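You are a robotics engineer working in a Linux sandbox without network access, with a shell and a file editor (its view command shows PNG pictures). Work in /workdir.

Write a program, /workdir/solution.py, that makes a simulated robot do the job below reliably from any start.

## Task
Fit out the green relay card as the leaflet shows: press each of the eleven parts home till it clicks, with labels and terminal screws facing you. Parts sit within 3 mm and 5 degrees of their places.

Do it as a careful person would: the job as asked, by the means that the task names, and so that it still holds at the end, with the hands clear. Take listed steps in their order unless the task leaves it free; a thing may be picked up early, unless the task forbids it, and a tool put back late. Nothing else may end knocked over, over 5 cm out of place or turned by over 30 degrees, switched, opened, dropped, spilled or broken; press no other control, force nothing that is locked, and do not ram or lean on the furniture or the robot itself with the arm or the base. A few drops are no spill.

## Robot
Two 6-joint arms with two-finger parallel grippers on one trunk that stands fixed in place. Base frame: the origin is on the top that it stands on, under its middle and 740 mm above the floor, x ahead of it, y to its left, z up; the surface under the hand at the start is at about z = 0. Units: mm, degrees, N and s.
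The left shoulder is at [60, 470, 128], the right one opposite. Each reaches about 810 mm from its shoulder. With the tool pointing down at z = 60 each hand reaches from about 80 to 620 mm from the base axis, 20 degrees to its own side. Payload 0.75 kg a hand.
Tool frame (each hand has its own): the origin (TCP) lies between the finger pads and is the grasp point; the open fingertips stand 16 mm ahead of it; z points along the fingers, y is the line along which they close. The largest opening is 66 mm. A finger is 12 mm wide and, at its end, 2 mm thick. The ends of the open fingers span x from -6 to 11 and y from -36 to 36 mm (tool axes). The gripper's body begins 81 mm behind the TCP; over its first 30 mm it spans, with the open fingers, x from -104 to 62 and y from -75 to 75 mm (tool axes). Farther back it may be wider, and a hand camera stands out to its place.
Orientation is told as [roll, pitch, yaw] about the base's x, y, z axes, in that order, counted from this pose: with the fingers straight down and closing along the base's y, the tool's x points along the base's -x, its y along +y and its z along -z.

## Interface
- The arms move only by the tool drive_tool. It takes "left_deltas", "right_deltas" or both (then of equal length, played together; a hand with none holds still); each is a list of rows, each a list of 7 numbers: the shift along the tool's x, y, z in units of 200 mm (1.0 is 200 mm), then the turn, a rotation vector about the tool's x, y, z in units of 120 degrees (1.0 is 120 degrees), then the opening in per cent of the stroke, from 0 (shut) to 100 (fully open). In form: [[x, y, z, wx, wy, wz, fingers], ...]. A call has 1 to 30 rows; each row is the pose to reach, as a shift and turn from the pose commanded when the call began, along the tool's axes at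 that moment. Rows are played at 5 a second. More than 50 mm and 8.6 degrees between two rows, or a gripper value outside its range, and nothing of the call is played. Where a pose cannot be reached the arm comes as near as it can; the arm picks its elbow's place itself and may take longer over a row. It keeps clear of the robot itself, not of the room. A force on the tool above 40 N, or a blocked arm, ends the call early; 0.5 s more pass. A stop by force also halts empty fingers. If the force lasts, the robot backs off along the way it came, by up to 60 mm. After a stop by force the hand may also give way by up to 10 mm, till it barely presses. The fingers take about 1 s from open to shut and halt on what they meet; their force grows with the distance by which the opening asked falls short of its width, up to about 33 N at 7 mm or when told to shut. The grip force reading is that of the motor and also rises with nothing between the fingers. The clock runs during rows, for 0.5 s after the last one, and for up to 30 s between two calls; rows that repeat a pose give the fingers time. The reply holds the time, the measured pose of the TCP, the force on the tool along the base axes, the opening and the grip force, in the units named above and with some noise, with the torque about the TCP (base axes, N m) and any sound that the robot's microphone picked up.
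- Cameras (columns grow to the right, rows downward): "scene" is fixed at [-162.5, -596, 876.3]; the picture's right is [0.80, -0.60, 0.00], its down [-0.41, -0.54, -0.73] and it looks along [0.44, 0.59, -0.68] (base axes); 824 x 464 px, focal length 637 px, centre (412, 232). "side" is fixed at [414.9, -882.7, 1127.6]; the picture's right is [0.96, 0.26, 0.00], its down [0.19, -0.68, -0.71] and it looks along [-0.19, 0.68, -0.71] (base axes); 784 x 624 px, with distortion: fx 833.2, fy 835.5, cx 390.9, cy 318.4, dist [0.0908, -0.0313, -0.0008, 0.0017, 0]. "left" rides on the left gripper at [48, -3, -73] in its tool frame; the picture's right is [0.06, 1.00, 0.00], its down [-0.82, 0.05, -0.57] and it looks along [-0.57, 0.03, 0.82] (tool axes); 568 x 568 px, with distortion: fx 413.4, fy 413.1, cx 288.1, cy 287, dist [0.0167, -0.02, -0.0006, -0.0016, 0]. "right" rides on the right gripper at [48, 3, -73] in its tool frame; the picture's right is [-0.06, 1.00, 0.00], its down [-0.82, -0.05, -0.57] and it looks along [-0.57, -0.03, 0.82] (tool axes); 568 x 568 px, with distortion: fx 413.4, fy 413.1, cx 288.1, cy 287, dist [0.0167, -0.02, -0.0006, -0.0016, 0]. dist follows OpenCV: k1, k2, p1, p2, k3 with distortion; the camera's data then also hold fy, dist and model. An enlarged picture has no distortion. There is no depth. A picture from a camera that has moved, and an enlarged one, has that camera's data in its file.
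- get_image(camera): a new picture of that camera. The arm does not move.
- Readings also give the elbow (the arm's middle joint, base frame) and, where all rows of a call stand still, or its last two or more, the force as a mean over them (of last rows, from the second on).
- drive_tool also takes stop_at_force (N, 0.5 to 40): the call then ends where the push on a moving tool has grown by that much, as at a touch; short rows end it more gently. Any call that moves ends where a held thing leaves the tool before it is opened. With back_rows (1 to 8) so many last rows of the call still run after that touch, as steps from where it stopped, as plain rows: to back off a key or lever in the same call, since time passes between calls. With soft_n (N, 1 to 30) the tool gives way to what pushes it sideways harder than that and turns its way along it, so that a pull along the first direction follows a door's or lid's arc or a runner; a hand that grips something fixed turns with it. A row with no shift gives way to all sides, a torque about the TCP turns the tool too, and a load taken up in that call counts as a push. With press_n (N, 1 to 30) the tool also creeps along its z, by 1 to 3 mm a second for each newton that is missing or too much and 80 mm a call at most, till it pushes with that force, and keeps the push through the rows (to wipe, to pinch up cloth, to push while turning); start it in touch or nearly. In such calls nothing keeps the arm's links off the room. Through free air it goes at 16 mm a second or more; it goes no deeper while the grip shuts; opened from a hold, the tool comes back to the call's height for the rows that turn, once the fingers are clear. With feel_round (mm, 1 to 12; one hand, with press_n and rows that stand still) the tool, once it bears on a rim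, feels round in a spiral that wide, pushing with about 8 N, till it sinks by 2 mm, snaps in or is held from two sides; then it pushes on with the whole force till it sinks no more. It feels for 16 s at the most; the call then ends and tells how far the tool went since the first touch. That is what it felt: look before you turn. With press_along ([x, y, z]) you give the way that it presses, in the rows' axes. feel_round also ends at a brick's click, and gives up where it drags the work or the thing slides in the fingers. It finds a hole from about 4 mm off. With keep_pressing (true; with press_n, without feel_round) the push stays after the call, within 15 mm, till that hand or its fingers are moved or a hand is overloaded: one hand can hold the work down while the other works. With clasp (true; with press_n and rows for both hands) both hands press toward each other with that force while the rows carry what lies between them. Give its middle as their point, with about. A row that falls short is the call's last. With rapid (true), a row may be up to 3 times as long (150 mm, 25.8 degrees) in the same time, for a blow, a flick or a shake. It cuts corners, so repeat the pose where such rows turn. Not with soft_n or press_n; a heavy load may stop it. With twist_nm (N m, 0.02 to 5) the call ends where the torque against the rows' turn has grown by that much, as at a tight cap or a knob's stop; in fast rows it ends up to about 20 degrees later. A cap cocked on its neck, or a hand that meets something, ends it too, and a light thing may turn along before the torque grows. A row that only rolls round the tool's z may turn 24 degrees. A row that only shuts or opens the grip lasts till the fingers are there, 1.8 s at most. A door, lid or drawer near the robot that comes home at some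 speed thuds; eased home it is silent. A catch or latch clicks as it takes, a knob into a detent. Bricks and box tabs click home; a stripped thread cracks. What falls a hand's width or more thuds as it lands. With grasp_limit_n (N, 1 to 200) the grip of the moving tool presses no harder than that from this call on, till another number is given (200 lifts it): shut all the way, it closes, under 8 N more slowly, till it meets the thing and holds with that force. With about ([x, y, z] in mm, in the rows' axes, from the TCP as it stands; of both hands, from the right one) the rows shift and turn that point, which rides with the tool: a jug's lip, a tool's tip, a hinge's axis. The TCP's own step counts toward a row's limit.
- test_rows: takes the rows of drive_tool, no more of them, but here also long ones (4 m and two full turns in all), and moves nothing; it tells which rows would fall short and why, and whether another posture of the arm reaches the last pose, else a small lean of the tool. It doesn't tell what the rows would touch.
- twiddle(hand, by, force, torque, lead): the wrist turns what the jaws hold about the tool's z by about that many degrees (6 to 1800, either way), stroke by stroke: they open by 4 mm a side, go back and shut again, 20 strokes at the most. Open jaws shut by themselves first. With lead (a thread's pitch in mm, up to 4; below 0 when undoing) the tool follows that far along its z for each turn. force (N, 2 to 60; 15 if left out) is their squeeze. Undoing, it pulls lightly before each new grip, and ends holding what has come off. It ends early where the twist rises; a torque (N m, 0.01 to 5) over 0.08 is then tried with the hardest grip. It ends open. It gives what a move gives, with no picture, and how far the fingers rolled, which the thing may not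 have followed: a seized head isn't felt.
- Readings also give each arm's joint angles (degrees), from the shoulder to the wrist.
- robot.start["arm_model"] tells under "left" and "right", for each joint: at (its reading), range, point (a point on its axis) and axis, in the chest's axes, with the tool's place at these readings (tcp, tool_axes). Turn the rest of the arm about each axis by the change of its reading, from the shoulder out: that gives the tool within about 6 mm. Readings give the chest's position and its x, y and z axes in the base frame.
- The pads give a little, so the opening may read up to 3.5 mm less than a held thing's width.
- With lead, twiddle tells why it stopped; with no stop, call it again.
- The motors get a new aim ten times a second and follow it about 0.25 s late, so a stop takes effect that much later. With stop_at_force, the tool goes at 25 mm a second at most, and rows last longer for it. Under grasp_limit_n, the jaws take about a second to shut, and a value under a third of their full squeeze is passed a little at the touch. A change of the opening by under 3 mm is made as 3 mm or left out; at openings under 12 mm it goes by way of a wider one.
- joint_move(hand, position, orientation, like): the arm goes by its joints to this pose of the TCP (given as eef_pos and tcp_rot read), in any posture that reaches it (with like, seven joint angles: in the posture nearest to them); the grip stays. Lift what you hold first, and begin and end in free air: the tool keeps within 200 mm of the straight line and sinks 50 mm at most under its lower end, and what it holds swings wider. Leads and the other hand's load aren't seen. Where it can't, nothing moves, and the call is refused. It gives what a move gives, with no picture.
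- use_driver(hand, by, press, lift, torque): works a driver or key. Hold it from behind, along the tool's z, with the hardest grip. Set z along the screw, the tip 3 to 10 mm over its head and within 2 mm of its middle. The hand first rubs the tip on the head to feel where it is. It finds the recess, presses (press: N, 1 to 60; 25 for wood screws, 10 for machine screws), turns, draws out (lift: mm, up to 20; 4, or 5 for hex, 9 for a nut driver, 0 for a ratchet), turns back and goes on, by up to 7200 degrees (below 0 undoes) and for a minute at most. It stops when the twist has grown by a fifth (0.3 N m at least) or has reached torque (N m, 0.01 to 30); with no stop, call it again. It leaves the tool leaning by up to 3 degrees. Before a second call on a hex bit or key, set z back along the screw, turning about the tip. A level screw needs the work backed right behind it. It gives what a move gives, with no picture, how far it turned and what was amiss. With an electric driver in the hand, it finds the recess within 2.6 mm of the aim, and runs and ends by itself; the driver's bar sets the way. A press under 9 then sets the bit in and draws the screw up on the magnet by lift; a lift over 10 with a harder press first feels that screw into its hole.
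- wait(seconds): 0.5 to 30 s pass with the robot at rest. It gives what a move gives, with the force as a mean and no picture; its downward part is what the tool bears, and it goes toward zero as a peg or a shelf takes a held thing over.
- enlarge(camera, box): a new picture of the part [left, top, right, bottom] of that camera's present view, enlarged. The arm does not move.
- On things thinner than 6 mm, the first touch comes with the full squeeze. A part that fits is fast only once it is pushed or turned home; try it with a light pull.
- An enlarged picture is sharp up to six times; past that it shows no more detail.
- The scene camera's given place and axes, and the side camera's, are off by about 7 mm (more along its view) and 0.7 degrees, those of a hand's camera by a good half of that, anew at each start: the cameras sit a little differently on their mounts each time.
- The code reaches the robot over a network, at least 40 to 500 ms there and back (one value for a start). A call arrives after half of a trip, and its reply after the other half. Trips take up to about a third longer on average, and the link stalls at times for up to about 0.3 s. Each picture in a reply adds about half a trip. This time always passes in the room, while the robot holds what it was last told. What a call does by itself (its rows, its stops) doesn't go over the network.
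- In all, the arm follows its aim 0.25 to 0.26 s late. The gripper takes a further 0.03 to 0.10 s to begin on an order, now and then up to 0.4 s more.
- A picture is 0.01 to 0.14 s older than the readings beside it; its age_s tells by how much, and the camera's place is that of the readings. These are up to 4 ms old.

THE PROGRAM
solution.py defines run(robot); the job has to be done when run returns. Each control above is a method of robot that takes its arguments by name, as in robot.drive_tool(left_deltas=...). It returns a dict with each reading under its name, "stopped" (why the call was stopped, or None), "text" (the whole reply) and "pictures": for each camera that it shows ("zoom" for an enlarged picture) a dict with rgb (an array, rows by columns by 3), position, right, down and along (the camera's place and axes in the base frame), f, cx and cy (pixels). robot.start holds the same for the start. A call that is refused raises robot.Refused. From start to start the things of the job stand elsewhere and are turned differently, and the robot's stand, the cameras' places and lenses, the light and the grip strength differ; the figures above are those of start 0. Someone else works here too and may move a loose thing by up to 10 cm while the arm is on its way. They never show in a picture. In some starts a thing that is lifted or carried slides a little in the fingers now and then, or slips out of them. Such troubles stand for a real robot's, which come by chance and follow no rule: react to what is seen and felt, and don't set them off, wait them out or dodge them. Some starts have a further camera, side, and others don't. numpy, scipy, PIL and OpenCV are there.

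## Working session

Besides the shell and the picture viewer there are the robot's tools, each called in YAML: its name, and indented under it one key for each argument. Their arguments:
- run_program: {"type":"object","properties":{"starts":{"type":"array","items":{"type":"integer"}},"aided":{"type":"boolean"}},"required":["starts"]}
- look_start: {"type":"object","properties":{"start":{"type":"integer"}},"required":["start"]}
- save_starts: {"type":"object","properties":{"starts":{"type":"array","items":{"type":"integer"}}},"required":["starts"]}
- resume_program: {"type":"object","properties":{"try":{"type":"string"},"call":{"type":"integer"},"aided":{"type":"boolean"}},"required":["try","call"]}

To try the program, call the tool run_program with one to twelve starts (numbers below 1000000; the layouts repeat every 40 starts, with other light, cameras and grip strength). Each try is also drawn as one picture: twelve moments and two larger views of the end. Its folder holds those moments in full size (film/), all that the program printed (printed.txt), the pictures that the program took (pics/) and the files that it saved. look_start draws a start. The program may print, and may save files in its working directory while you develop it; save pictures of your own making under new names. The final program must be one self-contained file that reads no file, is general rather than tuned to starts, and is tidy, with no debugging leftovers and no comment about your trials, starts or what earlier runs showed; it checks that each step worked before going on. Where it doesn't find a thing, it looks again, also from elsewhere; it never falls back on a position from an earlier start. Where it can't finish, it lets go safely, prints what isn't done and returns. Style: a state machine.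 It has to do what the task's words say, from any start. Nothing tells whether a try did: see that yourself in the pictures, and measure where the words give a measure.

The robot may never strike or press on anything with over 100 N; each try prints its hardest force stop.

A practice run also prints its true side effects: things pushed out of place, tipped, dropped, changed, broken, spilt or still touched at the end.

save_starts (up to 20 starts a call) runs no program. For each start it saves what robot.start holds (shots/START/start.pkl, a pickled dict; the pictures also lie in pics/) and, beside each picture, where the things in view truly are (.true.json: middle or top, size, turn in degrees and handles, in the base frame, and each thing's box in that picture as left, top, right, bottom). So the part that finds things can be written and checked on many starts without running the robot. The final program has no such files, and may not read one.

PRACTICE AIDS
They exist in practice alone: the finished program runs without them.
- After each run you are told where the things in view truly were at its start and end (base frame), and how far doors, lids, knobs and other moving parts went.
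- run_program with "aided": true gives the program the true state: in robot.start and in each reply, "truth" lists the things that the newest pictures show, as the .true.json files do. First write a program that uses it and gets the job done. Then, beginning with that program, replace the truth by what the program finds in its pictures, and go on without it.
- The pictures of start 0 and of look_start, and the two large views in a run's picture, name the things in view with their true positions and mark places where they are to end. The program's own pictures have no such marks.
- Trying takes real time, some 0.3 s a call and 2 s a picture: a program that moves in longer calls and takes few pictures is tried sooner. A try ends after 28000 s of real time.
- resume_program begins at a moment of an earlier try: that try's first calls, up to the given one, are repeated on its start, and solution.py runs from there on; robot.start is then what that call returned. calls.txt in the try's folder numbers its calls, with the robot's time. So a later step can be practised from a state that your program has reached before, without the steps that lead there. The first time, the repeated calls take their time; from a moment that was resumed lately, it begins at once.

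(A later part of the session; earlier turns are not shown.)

```bash
cd /workdir; ls; wc -l src/*.py dev/*.py; cat src/s00_head.py src/s10_shape.py
```

```text
dev
pics
runs
shots
solution.py
src
start0
v
   81 src/s00_head.py
  186 src/s10_shape.py
   91 src/s20_models.py
  305 src/s30_vision.py
   74 src/s40_kin.py
   21 dev/an1.py
   20 dev/an2.py
   18 dev/an3.py
   53 dev/ba.py
   41 dev/ba_card.py
   72 dev/ba_parts.py
   51 dev/base0.py
   27 dev/base1.py
   15 dev/pano.py
   15 dev/tile.py
   28 dev/tri.py
 1098 total
"""Fits out the relay card: finds each part, carries it to its socket and presses it home.

Lengths are in mm, forces in N and angles in radians unless a name says otherwise.
A pose is a 4 x 4 matrix.  The card's frame has x to the robot's right, y away from it
and z up; a seated part has the same axes, with its origin under its middle.
"""
import itertools
from dataclasses import dataclass, field
from enum import Enum, auto

import cv2
import numpy as np
from scipy.optimize import least_squares
from scipy.spatial.transform import Rotation

cv2.setNumThreads(1)

DEG = np.pi / 180
EX, EY, EZ = np.eye(3)


# ---------------------------------------------------------------- geometry

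def rot(vector):
    return cv2.Rodrigues(np.asarray(vector, float))[0]


def rotvec(matrix):
    return Rotation.from_matrix(matrix).as_rotvec()


def pose(axes=None, origin=(0, 0, 0)):
    result = np.eye(4)
    if axes is not None:
        result[:3, :3] = axes
    result[:3, 3] = origin
    return result


def shift(*vector):
    return pose(None, np.ravel(vector))


def turn(vector):
    return pose(rot(vector))


def inv(frame):
    return pose(frame[:3, :3].T, -frame[:3, :3].T @ frame[:3, 3])


def apply(frame, points):
    return np.asarray(points) @ frame[:3, :3].T + frame[:3, 3]


def nudge(frame, step):
    """The frame shifted by step[:3] and turned about its own origin by step[3:]."""
    return pose(rot(step[3:]) @ frame[:3, :3], frame[:3, 3] + step[:3])


def difference(frame, start):
    """The step that nudges start onto frame."""
    return np.r_[frame[:3, 3] - start[:3, 3], rotvec(frame[:3, :3] @ start[:3, :3].T)]


def norm(vectors):
    return np.linalg.norm(vectors, axis=-1)


def unit(vectors):
    return vectors / np.maximum(norm(vectors), 1e-9)[..., None]


def dot(a, b):
    return np.einsum('...i,...i->...', a, b)


def apart(a, b):
    """Distance and angle between two poses."""
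    step = difference(a, b)
    return norm(step[:3]), norm(step[3:])
from s00_head import *


# ---------------------------------------------------------------- shapes

PALETTE = {
    'board': (40, 115, 62), 'frame': (160, 165, 185), 'socket': (120, 126, 134),
    'black': (30, 31, 38), 'white': (200, 205, 220), 'steel': (115, 122, 138),
    'blue': (25, 60, 150), 'yellow': (190, 165, 35), 'orange': (200, 100, 30),
    'green': (48, 150, 70), 'grey': (125, 130, 145), 'red': (190, 32, 38),
    'beige': (205, 170, 100), 'copper': (125, 62, 32), 'lamp': (95, 165, 65),
    'inner': (40, 72, 48), 'glass': (80, 90, 100),
}
COLOUR = {name: index for index, name in enumerate(PALETTE)}
UNKNOWN = len(PALETTE)


class Solid:
    """A convex body, made of polygons (rings) that are stacked on each other."""

    def __init__(self, rings, colour, rounding=0.0, drawn=True):
        self.rings, self.colour, self.rounding, self.drawn = np.array(rings, float), colour, rounding, drawn

    def moved(self, frame):
        return Solid(apply(frame, self.rings), self.colour, self.rounding, self.drawn)

    def faces(self):
        """Outward normals of the sides (level, corner), the bottom and the top."""
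        rings, ahead = self.rings, np.roll(self.rings, -1, 1)
        middle = rings.mean((0, 1))
        sides = unit(np.cross(ahead[1:] - rings[:-1], rings[1:] - ahead[:-1]))
        sides *= np.sign(dot(sides, rings[:-1] - middle))[..., None]
        caps = unit(np.cross(rings, ahead).sum(1)[[0, -1]])
        caps *= np.sign(dot(caps, rings[[0, -1], 0] - middle))[..., None]
        return sides, caps[0], caps[1]

    def planes(self):
        sides, bottom, top = self.faces()
        normals = np.vstack([sides.reshape(-1, 3), bottom, top])
        return np.c_[normals, (self.rings.reshape(-1, 3) @ normals.T).max(0)]

    def edges(self):
        """Rows of start, end and the normals of the two faces that meet there."""
        sides, bottom, top = self.faces()
        rings, count = self.rings, self.rings.shape[1]
        layers = np.concatenate([np.tile(bottom, (1, count, 1)), sides, np.tile(top, (1, count, 1))])
        around = np.stack([rings, np.roll(rings, -1, 1), layers[:-1], layers[1:]], 2)
        if norm(rings[-1, 0] - rings[0, 0]) < 0.1:
            return np.stack([rings[-1], np.roll(rings[-1], -1, 0), sides[0], layers[-1]], 1)
        upward = np.stack([rings[:-1], rings[1:], sides, np.roll(sides, 1, 1)], 2)
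        return np.vstack([around.reshape(-1, 4, 3), upward.reshape(-1, 4, 3)])


def rectangle(x, y, width, depth, z):
    return [(x + a * width / 2, y + b * depth / 2, z) for a, b in ((-1, -1), (1, -1), (1, 1), (-1, 1))]


def box(x, y, width, depth, low, high, colour, rounding=0.0, bevels=(0, 0), drawn=True):
    """An upright box, with bevels round its bottom and its top."""
    under, over = bevels
    levels = [(low, under)] * bool(under) + [(low + under, 0), (high - over, 0)] + [(high, over)] * bool(over)
    return Solid([rectangle(x, y, width - 2 * cut, depth - 2 * cut, z) for z, cut in levels],
                 colour, rounding, drawn)


def cylinder(x, y, radius, low, high, colour, corners=12):
    angles = np.arange(corners) * 2 * np.pi / corners
    return Solid([np.c_[x + radius * np.cos(angles), y + radius * np.sin(angles), np.full(corners, z)]
                  for z in (low, high)], colour)


def patch(outline, z, colour):
    """A flat mark on a level face."""
    return Solid([[(p[0], p[1], level) for p in outline] for level in (z, z + 0.03)], colour)


def loop(corners, width):
    """Thin bright lines round a polygon."""
    return [(a, b, width) for a, b in zip(corners, corners[1:] + corners[:1])]


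class Shape:
    """Solids and thin bright lines, for casting rays and for sampling edges."""

    def __init__(self, solids, lines=()):
        self.solids, self.lines = list(solids), list(lines)
        planes = [solid.planes() for solid in self.solids]
        most = max(len(p) for p in planes)
        self.planes = np.array([p[np.arange(most) % len(p)] for p in planes])
        corners = [solid.rings.reshape(-1, 3) for solid in self.solids]
        self.corners = np.vstack(corners)
        self.low, self.high = self.corners.min(0), self.corners.max(0)
        self.middle, self.radius = (self.low + self.high) / 2, norm(self.high - self.low) / 2
        self.middles = np.array([c.mean(0) for c in corners])
        self.radii = np.array([norm(c - c.mean(0)).max() for c in corners])
        self.colours = np.array([COLOUR[solid.colour] for solid in self.solids] + [UNKNOWN])
        self.opaque = self.colours[:-1] != COLOUR['glass']
        self._samples = {}

    def cast(self, eye, rays, grow=0.0, through_glass=True):
        """Distance, solid (-1 for none) and face normal where each ray first hits."""
        toward = self.middles - eye
        near = dot(toward, toward) - (rays @ toward.T) ** 2 < (self.radii + 2 * grow) ** 2
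        ray, solid = np.nonzero(near & self.opaque if through_glass else near)
        normals = self.planes[solid, :, :3]
        slope = np.einsum('nfi,ni->nf', normals, rays[ray]) + 1e-12
        reach = (self.planes[:, :, 3] + grow - self.planes[:, :, :3] @ eye)[solid] / slope
        entries = np.where(slope < 0, reach, -np.inf)
        face, enter = entries.argmax(1), entries.max(1)
        hits = np.flatnonzero((enter < np.where(slope > 0, reach, np.inf).min(1)) & (enter > 0))
        hits = hits[np.argsort(-enter[hits])]
        distance, owner, normal = np.full(len(rays), np.inf), np.full(len(rays), -1), np.zeros((len(rays), 3))
        distance[ray[hits]], owner[ray[hits]], normal[ray[hits]] = enter[hits], solid[hits], normals[hits, face[hits]]
        return distance, owner, normal

    def edge_table(self):
        """All edges: their geometry, and rows of solid, rounding, line width and flatness."""
        geometry, traits = [], []
        for index, solid in enumerate(self.solids):
            if solid.drawn:
                edges = solid.edges()
                geometry.append(edges)
                traits += [(index, solid.rounding, 0, len(edges) == solid.rings.shape[1])] * len(edges)
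        for start, end, width in self.lines:
            geometry.append([[start, end, EZ, -EZ]])
            traits.append((-1, 0, width, False))
        return np.vstack(geometry), np.array(traits, float)

    def edge_samples(self, spacing):
        """Points spread along the edges: edge number, share of its length, geometry, traits."""
        spacing = 2 ** (round(2 * np.log2(spacing)) / 2)
        if spacing not in self._samples:
            geometry, traits = self.edge_table()
            lengths = norm(geometry[:, 1] - geometry[:, 0])
            counts = np.diff(np.r_[0, np.round(np.cumsum(lengths) / spacing)]).astype(int)
            edge = np.repeat(np.arange(len(counts)), counts)
            share = np.concatenate([(np.arange(n) + 0.8) / (n + 0.6) for n in counts])
            self._samples[spacing] = edge, share, geometry[edge], traits[edge]
        return self._samples[spacing]

    def outline(self, eye, up, spacing):
        """The edge points that show from eye, with what lies on either side of them."""
        edge, share, geometry, traits = self.edge_samples(spacing)
        start, end, first, second = geometry.transpose(1, 0, 2)
        points = start + share[:, None] * (end - start)
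        rays = unit(points - eye)
        is_line, is_flat = traits[:, 2] > 0, traits[:, 3] > 0
        first_shows, second_shows = (dot(first, rays) < 0) & ~is_flat, dot(second, rays) < 0
        along = unit(end - start)
        keep = np.flatnonzero((first_shows | second_shows | is_line) & (np.abs(dot(along, rays)) < 0.96))
        points, rays, along, is_line = points[keep], rays[keep], along[keep], is_line[keep]
        owner, rounding, width = traits[keep, :3].T
        crease = (first_shows & second_shows)[keep]
        corner = np.where(is_flat[:, None], first, first + second)[keep]
        outward = unit(np.cross(along, rays))
        outward *= np.where(dot(outward, corner) < 0, -1, 1)[:, None]

        count, depth = len(points), norm(points - eye)
        distance, hit, normal = self.cast(eye, unit(np.vstack([points - 0.12 * outward, points + 0.12 * outward]) - eye))
        inside, outside = self.colours[hit[:count]], self.colours[hit[count:]]
        light = normal @ up
        free = np.minimum(distance[:count], distance[count:]) > depth - 1.0
        differs = (inside != outside) | (norm(normal[:count] - normal[count:]) > 0.7)
        shown = free & (is_line | (hit[:count] == owner) & differs)
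        points = points + rounding[:, None] * (np.where(crease[:, None], unit(corner), outward) - corner)
        return Outline(points, along, outward, inside, outside, light[:count], light[count:], width,
                       crease & ~is_line, edge[keep], share[keep]).only(shown)


@dataclass
class Outline:
    """Edge points of a shape as one camera sees them."""
    points: np.ndarray
    along: np.ndarray
    outward: np.ndarray
    inside: np.ndarray
    outside: np.ndarray
    light_inside: np.ndarray
    light_outside: np.ndarray
    width: np.ndarray
    crease: np.ndarray
    edge: np.ndarray
    share: np.ndarray

    def only(self, chosen):
        return Outline(*(values[chosen] for values in vars(self).values()))
```

```bash
cd /workdir; cat src/s20_models.py src/s30_vision.py src/s40_kin.py
```

```text
from s10_shape import *


# ---------------------------------------------------------------- the card and its parts

ONTO_FRONT = turn(EX * np.pi / 2)
BOARD_TOP = 16.0
SOCKETS_X = (-87, -29, 29, 87)
HEADERS = {'orange': (-85, 3), 'green': (-20, 4), 'grey': (65, 6)}


def card_shape():
    top = BOARD_TOP
    solids = [box(0, 0, 240, 170, 14.4, top, 'board'), box(0, 0, 250, 180, 0, 14.4, 'frame', 2.3),
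              box(-62, -3, 46, 26, top, 28, 'black', bevels=(0, 1.4)),
              box(55, -13.5, 44, 10.1, top, 24.05, 'white'), box(55, 7.5, 30, 10.1, top, 24.05, 'white'),
              box(-5, -14.5, 22, 6.8, top, 18.7, 'black', 0.3)]
    lines = []
    for side in (-1, 1):
        solids += [box(136 * side, 0, 22, 24, 0, 4, 'frame', 1.0),
                   box(137 * side, 0, 9, 9, 4, 7, 'frame', drawn=False)]
    for x in SOCKETS_X:
        solids.append(box(x, 55, 40.05, 32.05, 18.5, 26.05, 'socket'))
        lines += loop(rectangle(x, 54.95, 44.4, 36.45, top + 0.08), 0.7)
    for colour, (x, poles) in HEADERS.items():
        solids += [box(x, -61.5, 5 * poles + 5, 13.05, top, 27.05, colour),
                   box(x, -56.15, 5 * poles + 5, 2.35, 27.05, 33, colour)]
    solids += [box(9 * i - 29.1, -37.45, 1.55, 3.2, top, 16.9, 'beige') for i in range(14)]
    solids += [cylinder(x, y, 4.1, top, 25, 'blue') for x, y in ((-12, 12), (2, 12), (100, -30))]
    return Shape(solids, lines)


def plug_base():
    """The black base and the pins that the relays and the timer share."""
    return [box(0, 0, 36, 28, 5.9, 11.7, 'black', 0.6)] + [
        box(x, y, 2, 2, 0, 5.9, 'beige', drawn=False) for x in (-12.5, -5.5, 1.5, 13) for y in (-9, 9)]


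def relay_shape():
    top, foot = rectangle(0, 0, 34.75, 26.75, 41.7), rectangle(0, 0, 34.75, 26.75, 11.7)
    return Shape(plug_base() + [
        box(0, 0, 35.5, 27.5, 11.7, 41.9, 'glass', drawn=False),
        patch(rectangle(-4, 0, 24.15, 20.2, 0), 42, 'white'),
        patch(rectangle(-11, -5.3, 5.25, 4, 0), 42.03, 'black'),
        patch(rectangle(-7.05, 4.45, 1.9, 9.3, 0), 42.03, 'black'),
        patch(rectangle(0, 8.4, 33.3, 5.2, 0), 14.05, 'white').moved(ONTO_FRONT),
        box(0, 0, 32, 24, 36, 37, 'inner', drawn=False), cylinder(12.6, 7, 2.1, 40, 41.45, 'lamp'),
        cylinder(7.05, 0, 7.7, 16.45, 31, 'copper'), box(7, 0, 17, 17, 31, 32.5, 'grey', drawn=False),
        box(7, 0, 17, 17, 11.7, 16.45, 'grey', drawn=False),
    ], loop(top, 0.9) + [(a, b, 0.9) for a, b in zip(top, foot)])


def timer_shape():
    return Shape(plug_base() + [
        box(0, 0, 35.5, 27.45, 11.7, 46, 'yellow', 1.2), cylinder(6, 0, 10.1, 46, 46.05, 'white', 24),
        cylinder(6, 0, 6.55, 46, 47.4, 'black', 16),
        cylinder(-12.05, 6, 1.65, 46, 46.85, 'lamp'), cylinder(-12.05, -6, 1.65, 46, 46.85, 'red')])


def processor_shape():
    return Shape([
        box(0, 0, 52, 32, 8, 9.6, 'blue'), box(-10, 0, 24, 24, 9.6, 12.5, 'steel'),
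        box(10, 0, 7.9, 7.9, 9.6, 10.5, 'black'), box(22.25, 0, 7.5, 8.75, 9.6, 12.8, 'steel', 0.8),
        box(0, -10.5, 38, 4, 0, 8, 'black', drawn=False), box(0, 10.5, 24, 4, 0, 8, 'black', drawn=False),
    ] + [box(-10, 3.79 * k, 24, 1.4, 12.5, 22, 'steel') for k in range(-3, 4)])


def terminal_shape(colour):
    poles = HEADERS[colour][1]
    places = 5 * (np.arange(poles) - (poles - 1) / 2)
    return Shape([box(0, 0, 5 * poles, 14.6, 8.35, 24.1, colour, 0.4),
                  box(0, 3.6, 5 * poles, 7.4, 0, 8.35, colour, bevels=(0.8, 0))]
                 + [patch(rectangle(x, 1.17, 3.3, 5.5, 0), 24.1, 'black') for x in places]
                 + [cylinder(x, 17.2, 2.15, 7.3, 7.35, 'steel').moved(ONTO_FRONT) for x in places])


def fuse_shape(colour):
    blade = [(-2.75, 6.7), (-2.75, 1.05), (-1.7, 0), (1.7, 0), (2.75, 1.05), (2.75, 6.7)]
    return Shape([box(0, 0, 4.25, 18.45, 6.7, 17.6, colour, 0.4), box(0, 0, 5.2, 19, 17.6, 19.3, colour, 0.4)]
                 + [Solid([[(x, y + middle, z) for y, z in blade] for x in (-0.4, 0.4)], 'steel')
                    for middle in (-4.7, 4.7)])


def cover_shape():
    top, foot = rectangle(0, 0, 52, 32, 30.3), rectangle(0, 0, 52, 32, 0.5)
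    return Shape([box(0, 0, 52.6, 32.6, 0, 30.6, 'glass', drawn=False)],
                 loop(top, 0.9) + loop(foot, 0.9) + [(a, b, 0.9) for a, b in zip(top, foot)])


CARD = card_shape()
HOLDER = Shape([box(0, 0, 48, 200, 0, 13, 'black')])
from s10_shape import *


# ---------------------------------------------------------------- pictures and edge fitting

DARK_FLOOR = 14.0
LOG_PALETTE = np.log(np.array(list(PALETTE.values()) + [(90, 90, 90)], np.float32) + DARK_FLOOR)
BRIGHTNESS = LOG_PALETTE.mean(1)
HUE = LOG_PALETTE - BRIGHTNESS[:, None]


def likeness(pixels, colour, light=1.0):
    """How well log-colour pixels (0 to 1) suit a palette colour on a face lit that well."""
    bright = pixels.mean(-1)
    hue, wanted = pixels - bright[..., None], HUE[colour]
    depth = dot(wanted, wanted)
    share = np.clip(dot(hue, wanted) / (depth + 1e-6), 0.5, 1.4)
    miss = dot(hue, hue) - 2 * share * dot(hue, wanted) + share ** 2 * depth
    excess = bright - BRIGHTNESS[colour]
    lowest = np.where(colour == COLOUR['black'], -9, -1.25 + 0.6 * np.clip(light, 0, 1))
    beyond = np.maximum(np.maximum(excess - 0.45, lowest - excess), 0)
    spread = 0.075 + 0.12 * np.sqrt(depth) + 0.2 * np.maximum(4.1 - bright, 0)
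    return np.exp(-miss / (2 * spread ** 2) - (beyond / 0.25) ** 2 / 2)


class Picture:
    """An undistorted picture in log colours, at several sizes."""

    def __init__(self, data, balance=(1, 1, 1)):
        self.f, self.centre = data['f'], np.array([data['cx'], data['cy']]) - 0.5
        rgb = data['rgb']
        if 'dist' in data:
            lens = np.array([[self.f, 0, self.centre[0]], [0, data['fy'], self.centre[1]], [0, 0, 1]])
            square = lens.copy()
            square[1, 1] = self.f
            maps = cv2.initUndistortRectifyMap(lens, np.array(data['dist']), None, square, rgb.shape[1::-1], cv2.CV_32F)
            rgb = cv2.remap(rgb, *maps, cv2.INTER_CUBIC, borderMode=cv2.BORDER_REPLICATE)
        self.rgb, self.size = rgb, np.array(rgb.shape[1::-1])
        self.balance = np.array(balance, np.float32)
        self._blurred = {}

    def blurred(self, step):
        """The picture smoothed for sampling every step pixels."""
        level = max(0, round(2 * np.log2(step)))
        if level not in self._blurred:
            self._blurred[level] = cv2.GaussianBlur(self.rgb * self.balance, (0, 0), 0.3 + 0.4 * 2 ** (level / 2))
        return self._blurred[level]

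    def pixels(self, points):
        return self.centre + self.f * points[..., :2] / np.maximum(points[..., 2:], 1e-3)

    def holds(self, points, margin=4):
        at = self.pixels(points)
        return ((at > margin) & (at < self.size - 1 - margin)).all(-1)

    def sample(self, at, step):
        flat = at.reshape(-1, at.shape[-2], 2).astype(np.float32)
        values = cv2.remap(self.blurred(step), flat, None, cv2.INTER_LINEAR, borderMode=cv2.BORDER_REPLICATE)
        return values.reshape(*at.shape[:-1], 3)


@dataclass
class View:
    """Pictures from one camera pose, with the things (shape, pose, margin) that hide others."""
    camera: np.ndarray
    pictures: list
    blockers: list = field(default_factory=list)

    def unhidden(self, points):
        """Which base-frame points have no blocker in front of them."""
        free = np.ones(len(points), bool)
        for shape, frame, margin in self.blockers:
            back = inv(frame)
            eye = apply(back, self.camera[:3, 3])
            sight = apply(back, points) - eye
            free &= shape.cast(eye, unit(sight), margin, False)[0] > norm(sight)
        return free

    def outline(self, shape, frame, spacing):
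        outline = shape.outline(apply(inv(frame), self.camera[:3, 3]), frame[2, :3], spacing)
        seen = apply(inv(self.camera) @ frame, outline.points)
        outline = outline.only(np.any([picture.holds(seen) for picture in self.pictures], 0))
        return outline.only(self.unhidden(apply(frame, outline.points)))


def edge_scores(profiles, outline, half_widths):
    """For colour profiles across edge points: the edge strength and its merit at each step."""
    logs = np.log(profiles + DARK_FLOOR)
    change = (profiles[:, 3:-1] - profiles[:, 1:-3]) / (0.5 * (profiles[:, 4:] + profiles[:, :-4]) + DARK_FLOOR)
    strength, lighter = np.sqrt(dot(change, change) / 3), change.mean(-1)
    sharpness = norm(profiles[:, 3:-1] - profiles[:, 1:-3])
    inside, outside = outline.inside[:, None], outline.outside[:, None]
    glossy = (COLOUR['board'], COLOUR['steel'], UNKNOWN)
    suits_in = likeness(logs[:, :-4], inside, outline.light_inside[:, None])
    suits_in = np.where(np.isin(inside, glossy), 0.5 + 0.5 * suits_in, suits_in)
    suits_out = np.where(np.isin(outside, glossy),
                         1 - 0.5 * likeness(logs[:, 4:], inside, 0.0),
                         likeness(logs[:, 4:], outside, outline.light_outside[:, None]))
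    merit = strength / (strength + 0.08) * (0.1 + 0.9 * suits_in) * (0.2 + 0.8 * suits_out)
    shade = np.where(outline.inside == outline.outside, outline.light_outside - outline.light_inside, 0)
    merit *= np.where(lighter * np.where(np.abs(shade) > 0.6, shade, 0)[:, None] < 0, 0.4, 1)

    lines = np.flatnonzero(outline.width > 0)
    if len(lines):
        steps = np.arange(strength.shape[1], dtype=np.float32)
        rows = np.repeat(np.arange(len(lines), dtype=np.float32)[:, None], len(steps), 1)
        half = np.maximum(half_widths[lines, None], 1.1).astype(np.float32)
        slope = np.dstack([lighter[lines], (profiles[lines, 3:-1] - profiles[lines, 1:-3]).mean(-1)]).astype(np.float32)
        rise = np.maximum(cv2.remap(slope, steps - half, rows, cv2.INTER_LINEAR), 0)
        fall = np.maximum(-cv2.remap(slope, steps + half, rows, cv2.INTER_LINEAR), 0)
        sharpness[lines] = (np.sqrt(rise[..., 1]) + np.sqrt(fall[..., 1])) ** 2
        flanks = rise[..., 0] / (rise[..., 0] + 0.06) + fall[..., 0] / (fall[..., 0] + 0.06)
        merit[lines] = 0.55 * flanks * (0.5 + 0.5 * likeness(logs[lines, 2:-2], COLOUR['white'], 0.0))
    return sharpness, merit


def find_edges(view, frame, outline, reach):
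    """Seeks each edge point within reach mm.

    Gives the planes (normals, through the camera) that the edges were seen in, their merit
    and how many mm one search step was.
    """
    to_camera = inv(view.camera) @ frame
    points = apply(to_camera, outline.points)
    planes, merits, grains = np.zeros_like(points), np.zeros(len(points)), np.ones(len(points))
    left = np.ones(len(points), bool)
    for picture in sorted(view.pictures, key=lambda p: -p.f):
        chosen = np.flatnonzero(left & picture.holds(points))
        if not len(chosen):
            continue
        left[chosen] = False
        part, seen = outline.only(chosen), points[chosen]
        at, scale = picture.pixels(seen), picture.f / seen[:, 2]
        along = unit(picture.pixels(seen + 0.1 * part.along @ to_camera[:3, :3].T) - at)
        across = along[:, ::-1] * (1, -1)
        across *= np.sign(dot(across, picture.pixels(seen + 0.1 * part.outward @ to_camera[:3, :3].T) - at))[:, None]
        span = reach * np.median(scale)
        step = max(1.0, span / 9)
        half_widths = part.width * scale / step / 2
        count = int(max(2.0, span / step) + half_widths.max()) + 2
        offsets = np.arange(-count - 2, count + 3) * step
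        grid = (at[:, None, None] + (np.array([-1.5, 0, 1.5]) * step)[:, None, None] * along[:, None, None]
                + offsets[:, None] * across[:, None, None])
        sharpness, merit = edge_scores(picture.sample(grid, step).mean(1), part, half_widths)
        peaks = (sharpness[:, 1:-1] >= sharpness[:, :-2]) & (sharpness[:, 1:-1] > sharpness[:, 2:])
        nearness = np.exp(-0.5 * (offsets[3:-3] / max(span, 2.0)) ** 2)
        best, rows = (merit[:, 1:-1] * peaks * nearness).argmax(1) + 1, np.arange(len(chosen))
        before, top, after = (sharpness[rows, best + k] for k in (-1, 0, 1))
        fine = np.clip(0.5 * (after - before) / np.maximum(2 * top - before - after, 1e-6), -0.5, 0.5)
        found = at + (offsets[best + 2] + fine * step)[:, None] * across
        planes[chosen] = unit(np.c_[across, -dot(across, found - picture.centre) / picture.f])
        merits[chosen], grains[chosen] = merit[rows, best] * peaks[rows, best - 1], step / scale
    return planes @ view.camera[:3, :3].T, merits, grains


@dataclass
class Fit:
    """A shape's pose as found in a view."""
    frame: np.ndarray
    quality: float = 0.0
    support: float = 0.0
    information: np.ndarray = None


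def belief(shifts, turns, axes=None):
    """The weight matrix for a pose that is known within these spreads along these axes."""
    axes = np.kron(np.eye(2), np.eye(3) if axes is None else axes)
    return axes @ np.diag(np.r_[np.broadcast_to(shifts, 3), np.broadcast_to(turns, 3)] ** -2.0) @ axes.T


def fit_shape(views, shape, frame, reaches, spacing, prior, expected=None):
    """Moves a shape's pose till its edges lie on those of the pictures."""
    expected = frame if expected is None else expected
    result = Fit(frame, information=prior)
    for reach in reaches:
        found = []
        for view in views:
            outline = view.outline(shape, frame, max(spacing, 0.7 * reach))
            planes, merits, grains = find_edges(view, frame, outline, reach)
            found.append((outline.points, planes, planes @ view.camera[:3, 3], merits, grains, outline.crease))
        points, planes, levels, merits, grains, crease = (np.concatenate(column) for column in zip(*found))
        if len(points) < 8:
            return Fit(frame, information=prior)
        noise = np.hypot(0.6 * grains, 0.08) * np.where(crease, 2, 1)
        trust = np.clip((merits - 0.08) / 0.4, 0, 1) ** 2 / noise ** 2 * min(1, max(spacing, 0.7 * reach) / 6)
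        for shrink in (1.0, 0.7, 0.5, 0.35, 0.35):
            arms = points @ frame[:3, :3].T
            errors = dot(planes, arms + frame[:3, 3]) - levels
            weights = trust / (1 + (errors / np.maximum(shrink * reach, 0.7 * grains)) ** 2) ** 2
            slopes = np.c_[planes, np.cross(arms, planes)]
            information = (slopes.T * weights) @ slopes + prior
            pull = slopes.T @ (weights * errors) + prior @ difference(frame, expected)
            frame = nudge(frame, -np.linalg.solve(information, pull))
        errors = dot(planes, apply(frame, points)) - levels
        agree = np.clip(merits / 0.45, 0, 1) * np.exp(-0.5 * (errors / np.hypot(0.6 * grains, 0.25)) ** 2)
        worth = np.where(crease, 0.4, 1)
        result = Fit(frame, agree @ worth / worth.sum(), agree @ worth * max(spacing, 0.7 * reach), information)
    return result


class Window:
    """A part of a picture at a given grain (mm a pixel), for sliding outlines over it."""

    DIRECTIONS = 16

    def __init__(self, view, picture, middle, half, grain):
        self.view, self.grain = view, grain
        sight = middle - view.camera[:3, 3]
        ahead = unit(sight)
        right = unit(np.cross(view.camera[:3, 1], ahead))
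        self.camera = pose(np.c_[right, np.cross(ahead, right), ahead], view.camera[:3, 3])
        self.f, self.half = norm(sight) / grain, int(half / grain)
        steps = np.arange(-self.half, self.half + 1)
        points = self.rays(np.stack(np.meshgrid(steps, steps), -1) + self.half) * norm(sight) + self.camera[:3, 3]
        seen = apply(inv(view.camera), points)
        self.rgb = picture.sample(picture.pixels(seen), max(1.0, picture.f / self.f))
        self.logs = np.log(self.rgb + DARK_FLOOR)
        coarse = points[::4, ::4]
        free = view.unhidden(coarse.reshape(-1, 3)).reshape(coarse.shape[:2])
        self.valid = picture.holds(seen, 1) & free.repeat(4, 0).repeat(4, 1)[:len(steps), :len(steps)]
        self._maps = {}

    def rays(self, pixels):
        """Base-frame directions through these pixels."""
        flat = (pixels - self.half) / self.f
        return unit(np.concatenate([flat, np.ones_like(flat[..., :1])], -1)) @ self.camera[:3, :3].T

    def pixels(self, points):
        seen = apply(inv(self.camera), points)
        return self.half + self.f * seen[..., :2] / seen[..., 2:]

    def map(self, colour, direction):
        """How well each pixel suits a colour (direction -1), its edge, or a bright line (colour -1)."""
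        if (colour, direction) not in self._maps:
            if direction < 0:
                values, unseen = likeness(self.logs, colour, 0.3), 0.3
            else:
                values, unseen = self.edge_map(colour, direction), 0.15
            self._maps[colour, direction] = np.where(self.valid, values, unseen).astype(np.float32)
        return self._maps[colour, direction]

    def edge_map(self, colour, direction):
        angle = direction * 2 * np.pi / self.DIRECTIONS
        outward = np.array([np.cos(angle), np.sin(angle)])

        def beside(image, offset):
            return cv2.warpAffine(image, np.c_[np.eye(2), -offset], image.shape[1::-1], borderMode=cv2.BORDER_REPLICATE)

        key = 'slope', direction % (self.DIRECTIONS // 2)
        if key not in self._maps:
            across, along = (norm(beside(self.logs, way) - beside(self.logs, -way))
                             for way in (outward, outward[::-1] * (1, -1)))
            self._maps[key] = np.maximum(across - 1.2 * along, 0) / (across + 0.14)
        if colour < 0:
            bright = self.logs.mean(-1)
            ridge = np.maximum(bright - np.maximum(beside(bright, 1.7 * outward), beside(bright, -1.7 * outward)), 0)
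            values = np.maximum(ridge / (ridge + 0.04), 0.6 * self._maps[key])
        else:
            suits = self.map(colour, -1)
            values = (self._maps[key] * (0.15 + 0.85 * beside(suits, -1.5 * outward))
                      * (1 - 0.4 * beside(suits, 1.5 * outward)))
        return cv2.GaussianBlur(cv2.dilate(values, np.ones((3, 3))), (0, 0), 0.7)

    def surface(self, shape, frame, count=11):
        """A grid of pixels over the shape, and the colour that each should show."""
        at = self.pixels(apply(frame, shape.corners))
        axes = np.linspace(at.min(0), at.max(0), count + 2)[1:-1]
        grid = np.stack(np.meshgrid(*axes.T), -1).reshape(-1, 2)
        hit = shape.cast(apply(inv(frame), self.camera[:3, 3]), self.rays(grid) @ frame[:3, :3])[1]
        return grid[hit >= 0], shape.colours[hit[hit >= 0]]

    def slide(self, pixels, colours, directions, weights, span):
        """The weighted mean of the maps under these pixels, for every shift up to span."""
        size = 2 * span + 1
        corners = np.clip(np.round(pixels).astype(int) - span, 0, 2 * self.half + 1 - size)
        total = np.zeros((size, size), np.float32)
        for (u, v), colour, direction, weight in zip(corners.tolist(), colours.tolist(), directions.tolist(),
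                                                     weights.tolist()):
            cv2.scaleAdd(self.map(colour, direction)[v:v + size, u:u + size], weight, total, total)
        return total / max(weights.sum(), 1)

    def scores(self, shape, frame, radius):
        """How well the shape suits the picture at every shift up to radius mm."""
        span = int(radius / self.grain)
        outline = shape.outline(apply(inv(frame), self.camera[:3, 3]), frame[2, :3], 3 * self.grain)
        at = self.pixels(apply(frame, outline.points))
        outward = unit(self.pixels(apply(frame, outline.points + 0.1 * outline.outward)) - at)
        directions = np.round(np.arctan2(outward[:, 1], outward[:, 0]) / (2 * np.pi) * self.DIRECTIONS).astype(int)
        edges = self.slide(at, np.where(outline.width > 0, -1, outline.inside), directions % self.DIRECTIONS,
                           np.where(outline.crease, 0.4, 1.0), span)
        grid, colours = self.surface(shape, frame)
        if not len(grid):
            return edges
        return 0.7 * edges + 0.3 * self.slide(grid, colours, np.full(len(grid), -1), np.ones(len(grid)), span)

    def match(self, shape, frame, radius):
        """The best score within radius mm, and the pose, shifted level, that has it."""
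        scores = self.scores(shape, frame, radius)
        _, best, _, place = cv2.minMaxLoc(scores)
        return best, self.shifted(shape, frame, np.array(place) - len(scores) // 2)

    def shifted(self, shape, frame, offset):
        middle, eye = apply(frame, shape.middle), self.camera[:3, 3]
        ray = self.rays(self.pixels(middle) + offset)
        return shift(eye + ray * (middle[2] - eye[2]) / ray[2] - middle) @ frame
from s00_head import *


# ---------------------------------------------------------------- kinematics

FINGERS_DOWN = np.diag([-1.0, 1.0, -1.0])
REAL_JOINTS = [0, 1, 3, 4, 5, 6]
JOINT_AXES = (2, 1, 1, 2, 1, 2)


def spin(axis, angles):
    """Rotation matrices about a coordinate axis, for an array of angles."""
    a, b = (axis + 1) % 3, (axis + 2) % 3
    result = np.zeros(np.shape(angles) + (3, 3))
    result[..., axis, axis] = 1
    result[..., a, a] = result[..., b, b] = np.cos(angles)
    result[..., b, a] = np.sin(angles)
    result[..., a, b] = -result[..., b, a]
    return result


def tool_axes(yaw, pitch=0.0):
    """The tool pointing down, tipped back by pitch, its camera facing the way yaw."""
    return rot(EZ * yaw) @ rot(EY * pitch) @ FINGERS_DOWN


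class Linkage:
    """The geometry of one arm.  Joint angles count alike for both arms."""

    def __init__(self, model, chest):
        points, axes = np.array(model['point']), np.array(model['axis'])
        self.signs = np.array([axes[0, 2], 1, 1, axes[0, 2], 1, axes[0, 2]])
        self.limits = np.sort(np.array(model['range'])[REAL_JOINTS] * self.signs[:, None], 1) * DEG
        self.shoulder = points[1] + chest
        angles = self.angles(model['at'])
        upper = (spin(2, angles[0]) @ spin(1, angles[1])).T @ (points[3] - points[1])
        self.upper, self.upper_lean = norm(upper), np.arctan2(upper[0], upper[2])
        self.forearm, self.hand = norm(points[5] - points[3]), norm(model['tcp'] - points[5])
        self.links = np.array([0 * EZ, upper * (1, 0, 1), self.forearm * EZ, 0 * EZ, 0 * EZ, self.hand * EZ])

    def angles(self, readings):
        return np.array(readings)[REAL_JOINTS] * self.signs * DEG

    def chain(self, joints):
        """The tool's pose, and a point and the direction of each joint's axis."""
        axes, origin, points, directions = np.eye(3), self.shoulder, [], []
        for axis, angle, link in zip(JOINT_AXES, joints, self.links):
            points.append(origin)
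            directions.append(axes[:, axis])
            axes = axes @ spin(axis, angle)
            origin = origin + axes @ link
        return pose(axes, origin), np.array(points), np.array(directions)

    def tool(self, joints):
        return self.chain(joints)[0]

    def jacobian(self, joints, point=None):
        """Motion of a point on the tool (the TCP if none), and the tool's turn, for each joint."""
        tool, points, directions = self.chain(joints)
        return np.c_[np.cross(directions, (tool[:3, 3] if point is None else point) - points), directions].T

    def solve(self, tools):
        """Joint angles for tool poses, with the wrist bent down; NaN where out of reach."""
        wrist = tools[..., :3, 3] - self.hand * tools[..., :3, 2] - self.shoulder
        span = norm(wrist)
        cosine = (span ** 2 - self.upper ** 2 - self.forearm ** 2) / (2 * self.upper * self.forearm)
        bend = np.arccos(np.where(np.abs(cosine) < 1, cosine, np.nan))
        waist = np.arctan2(wrist[..., 1], wrist[..., 0])
        lift = (np.arctan2(norm(wrist[..., :2]), wrist[..., 2]) - self.upper_lean
                - np.arctan2(self.forearm * np.sin(bend), self.upper + self.forearm * cosine))
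        elbow = bend + self.upper_lean
        hand = np.swapaxes(spin(2, waist) @ spin(1, lift + elbow), -1, -2) @ tools[..., :3, :3]
        return np.stack([waist, lift, elbow, np.arctan2(hand[..., 1, 2], hand[..., 0, 2]),
                         np.arccos(np.clip(hand[..., 2, 2], -1, 1)), np.arctan2(hand[..., 2, 1], -hand[..., 2, 0])], -1)
```

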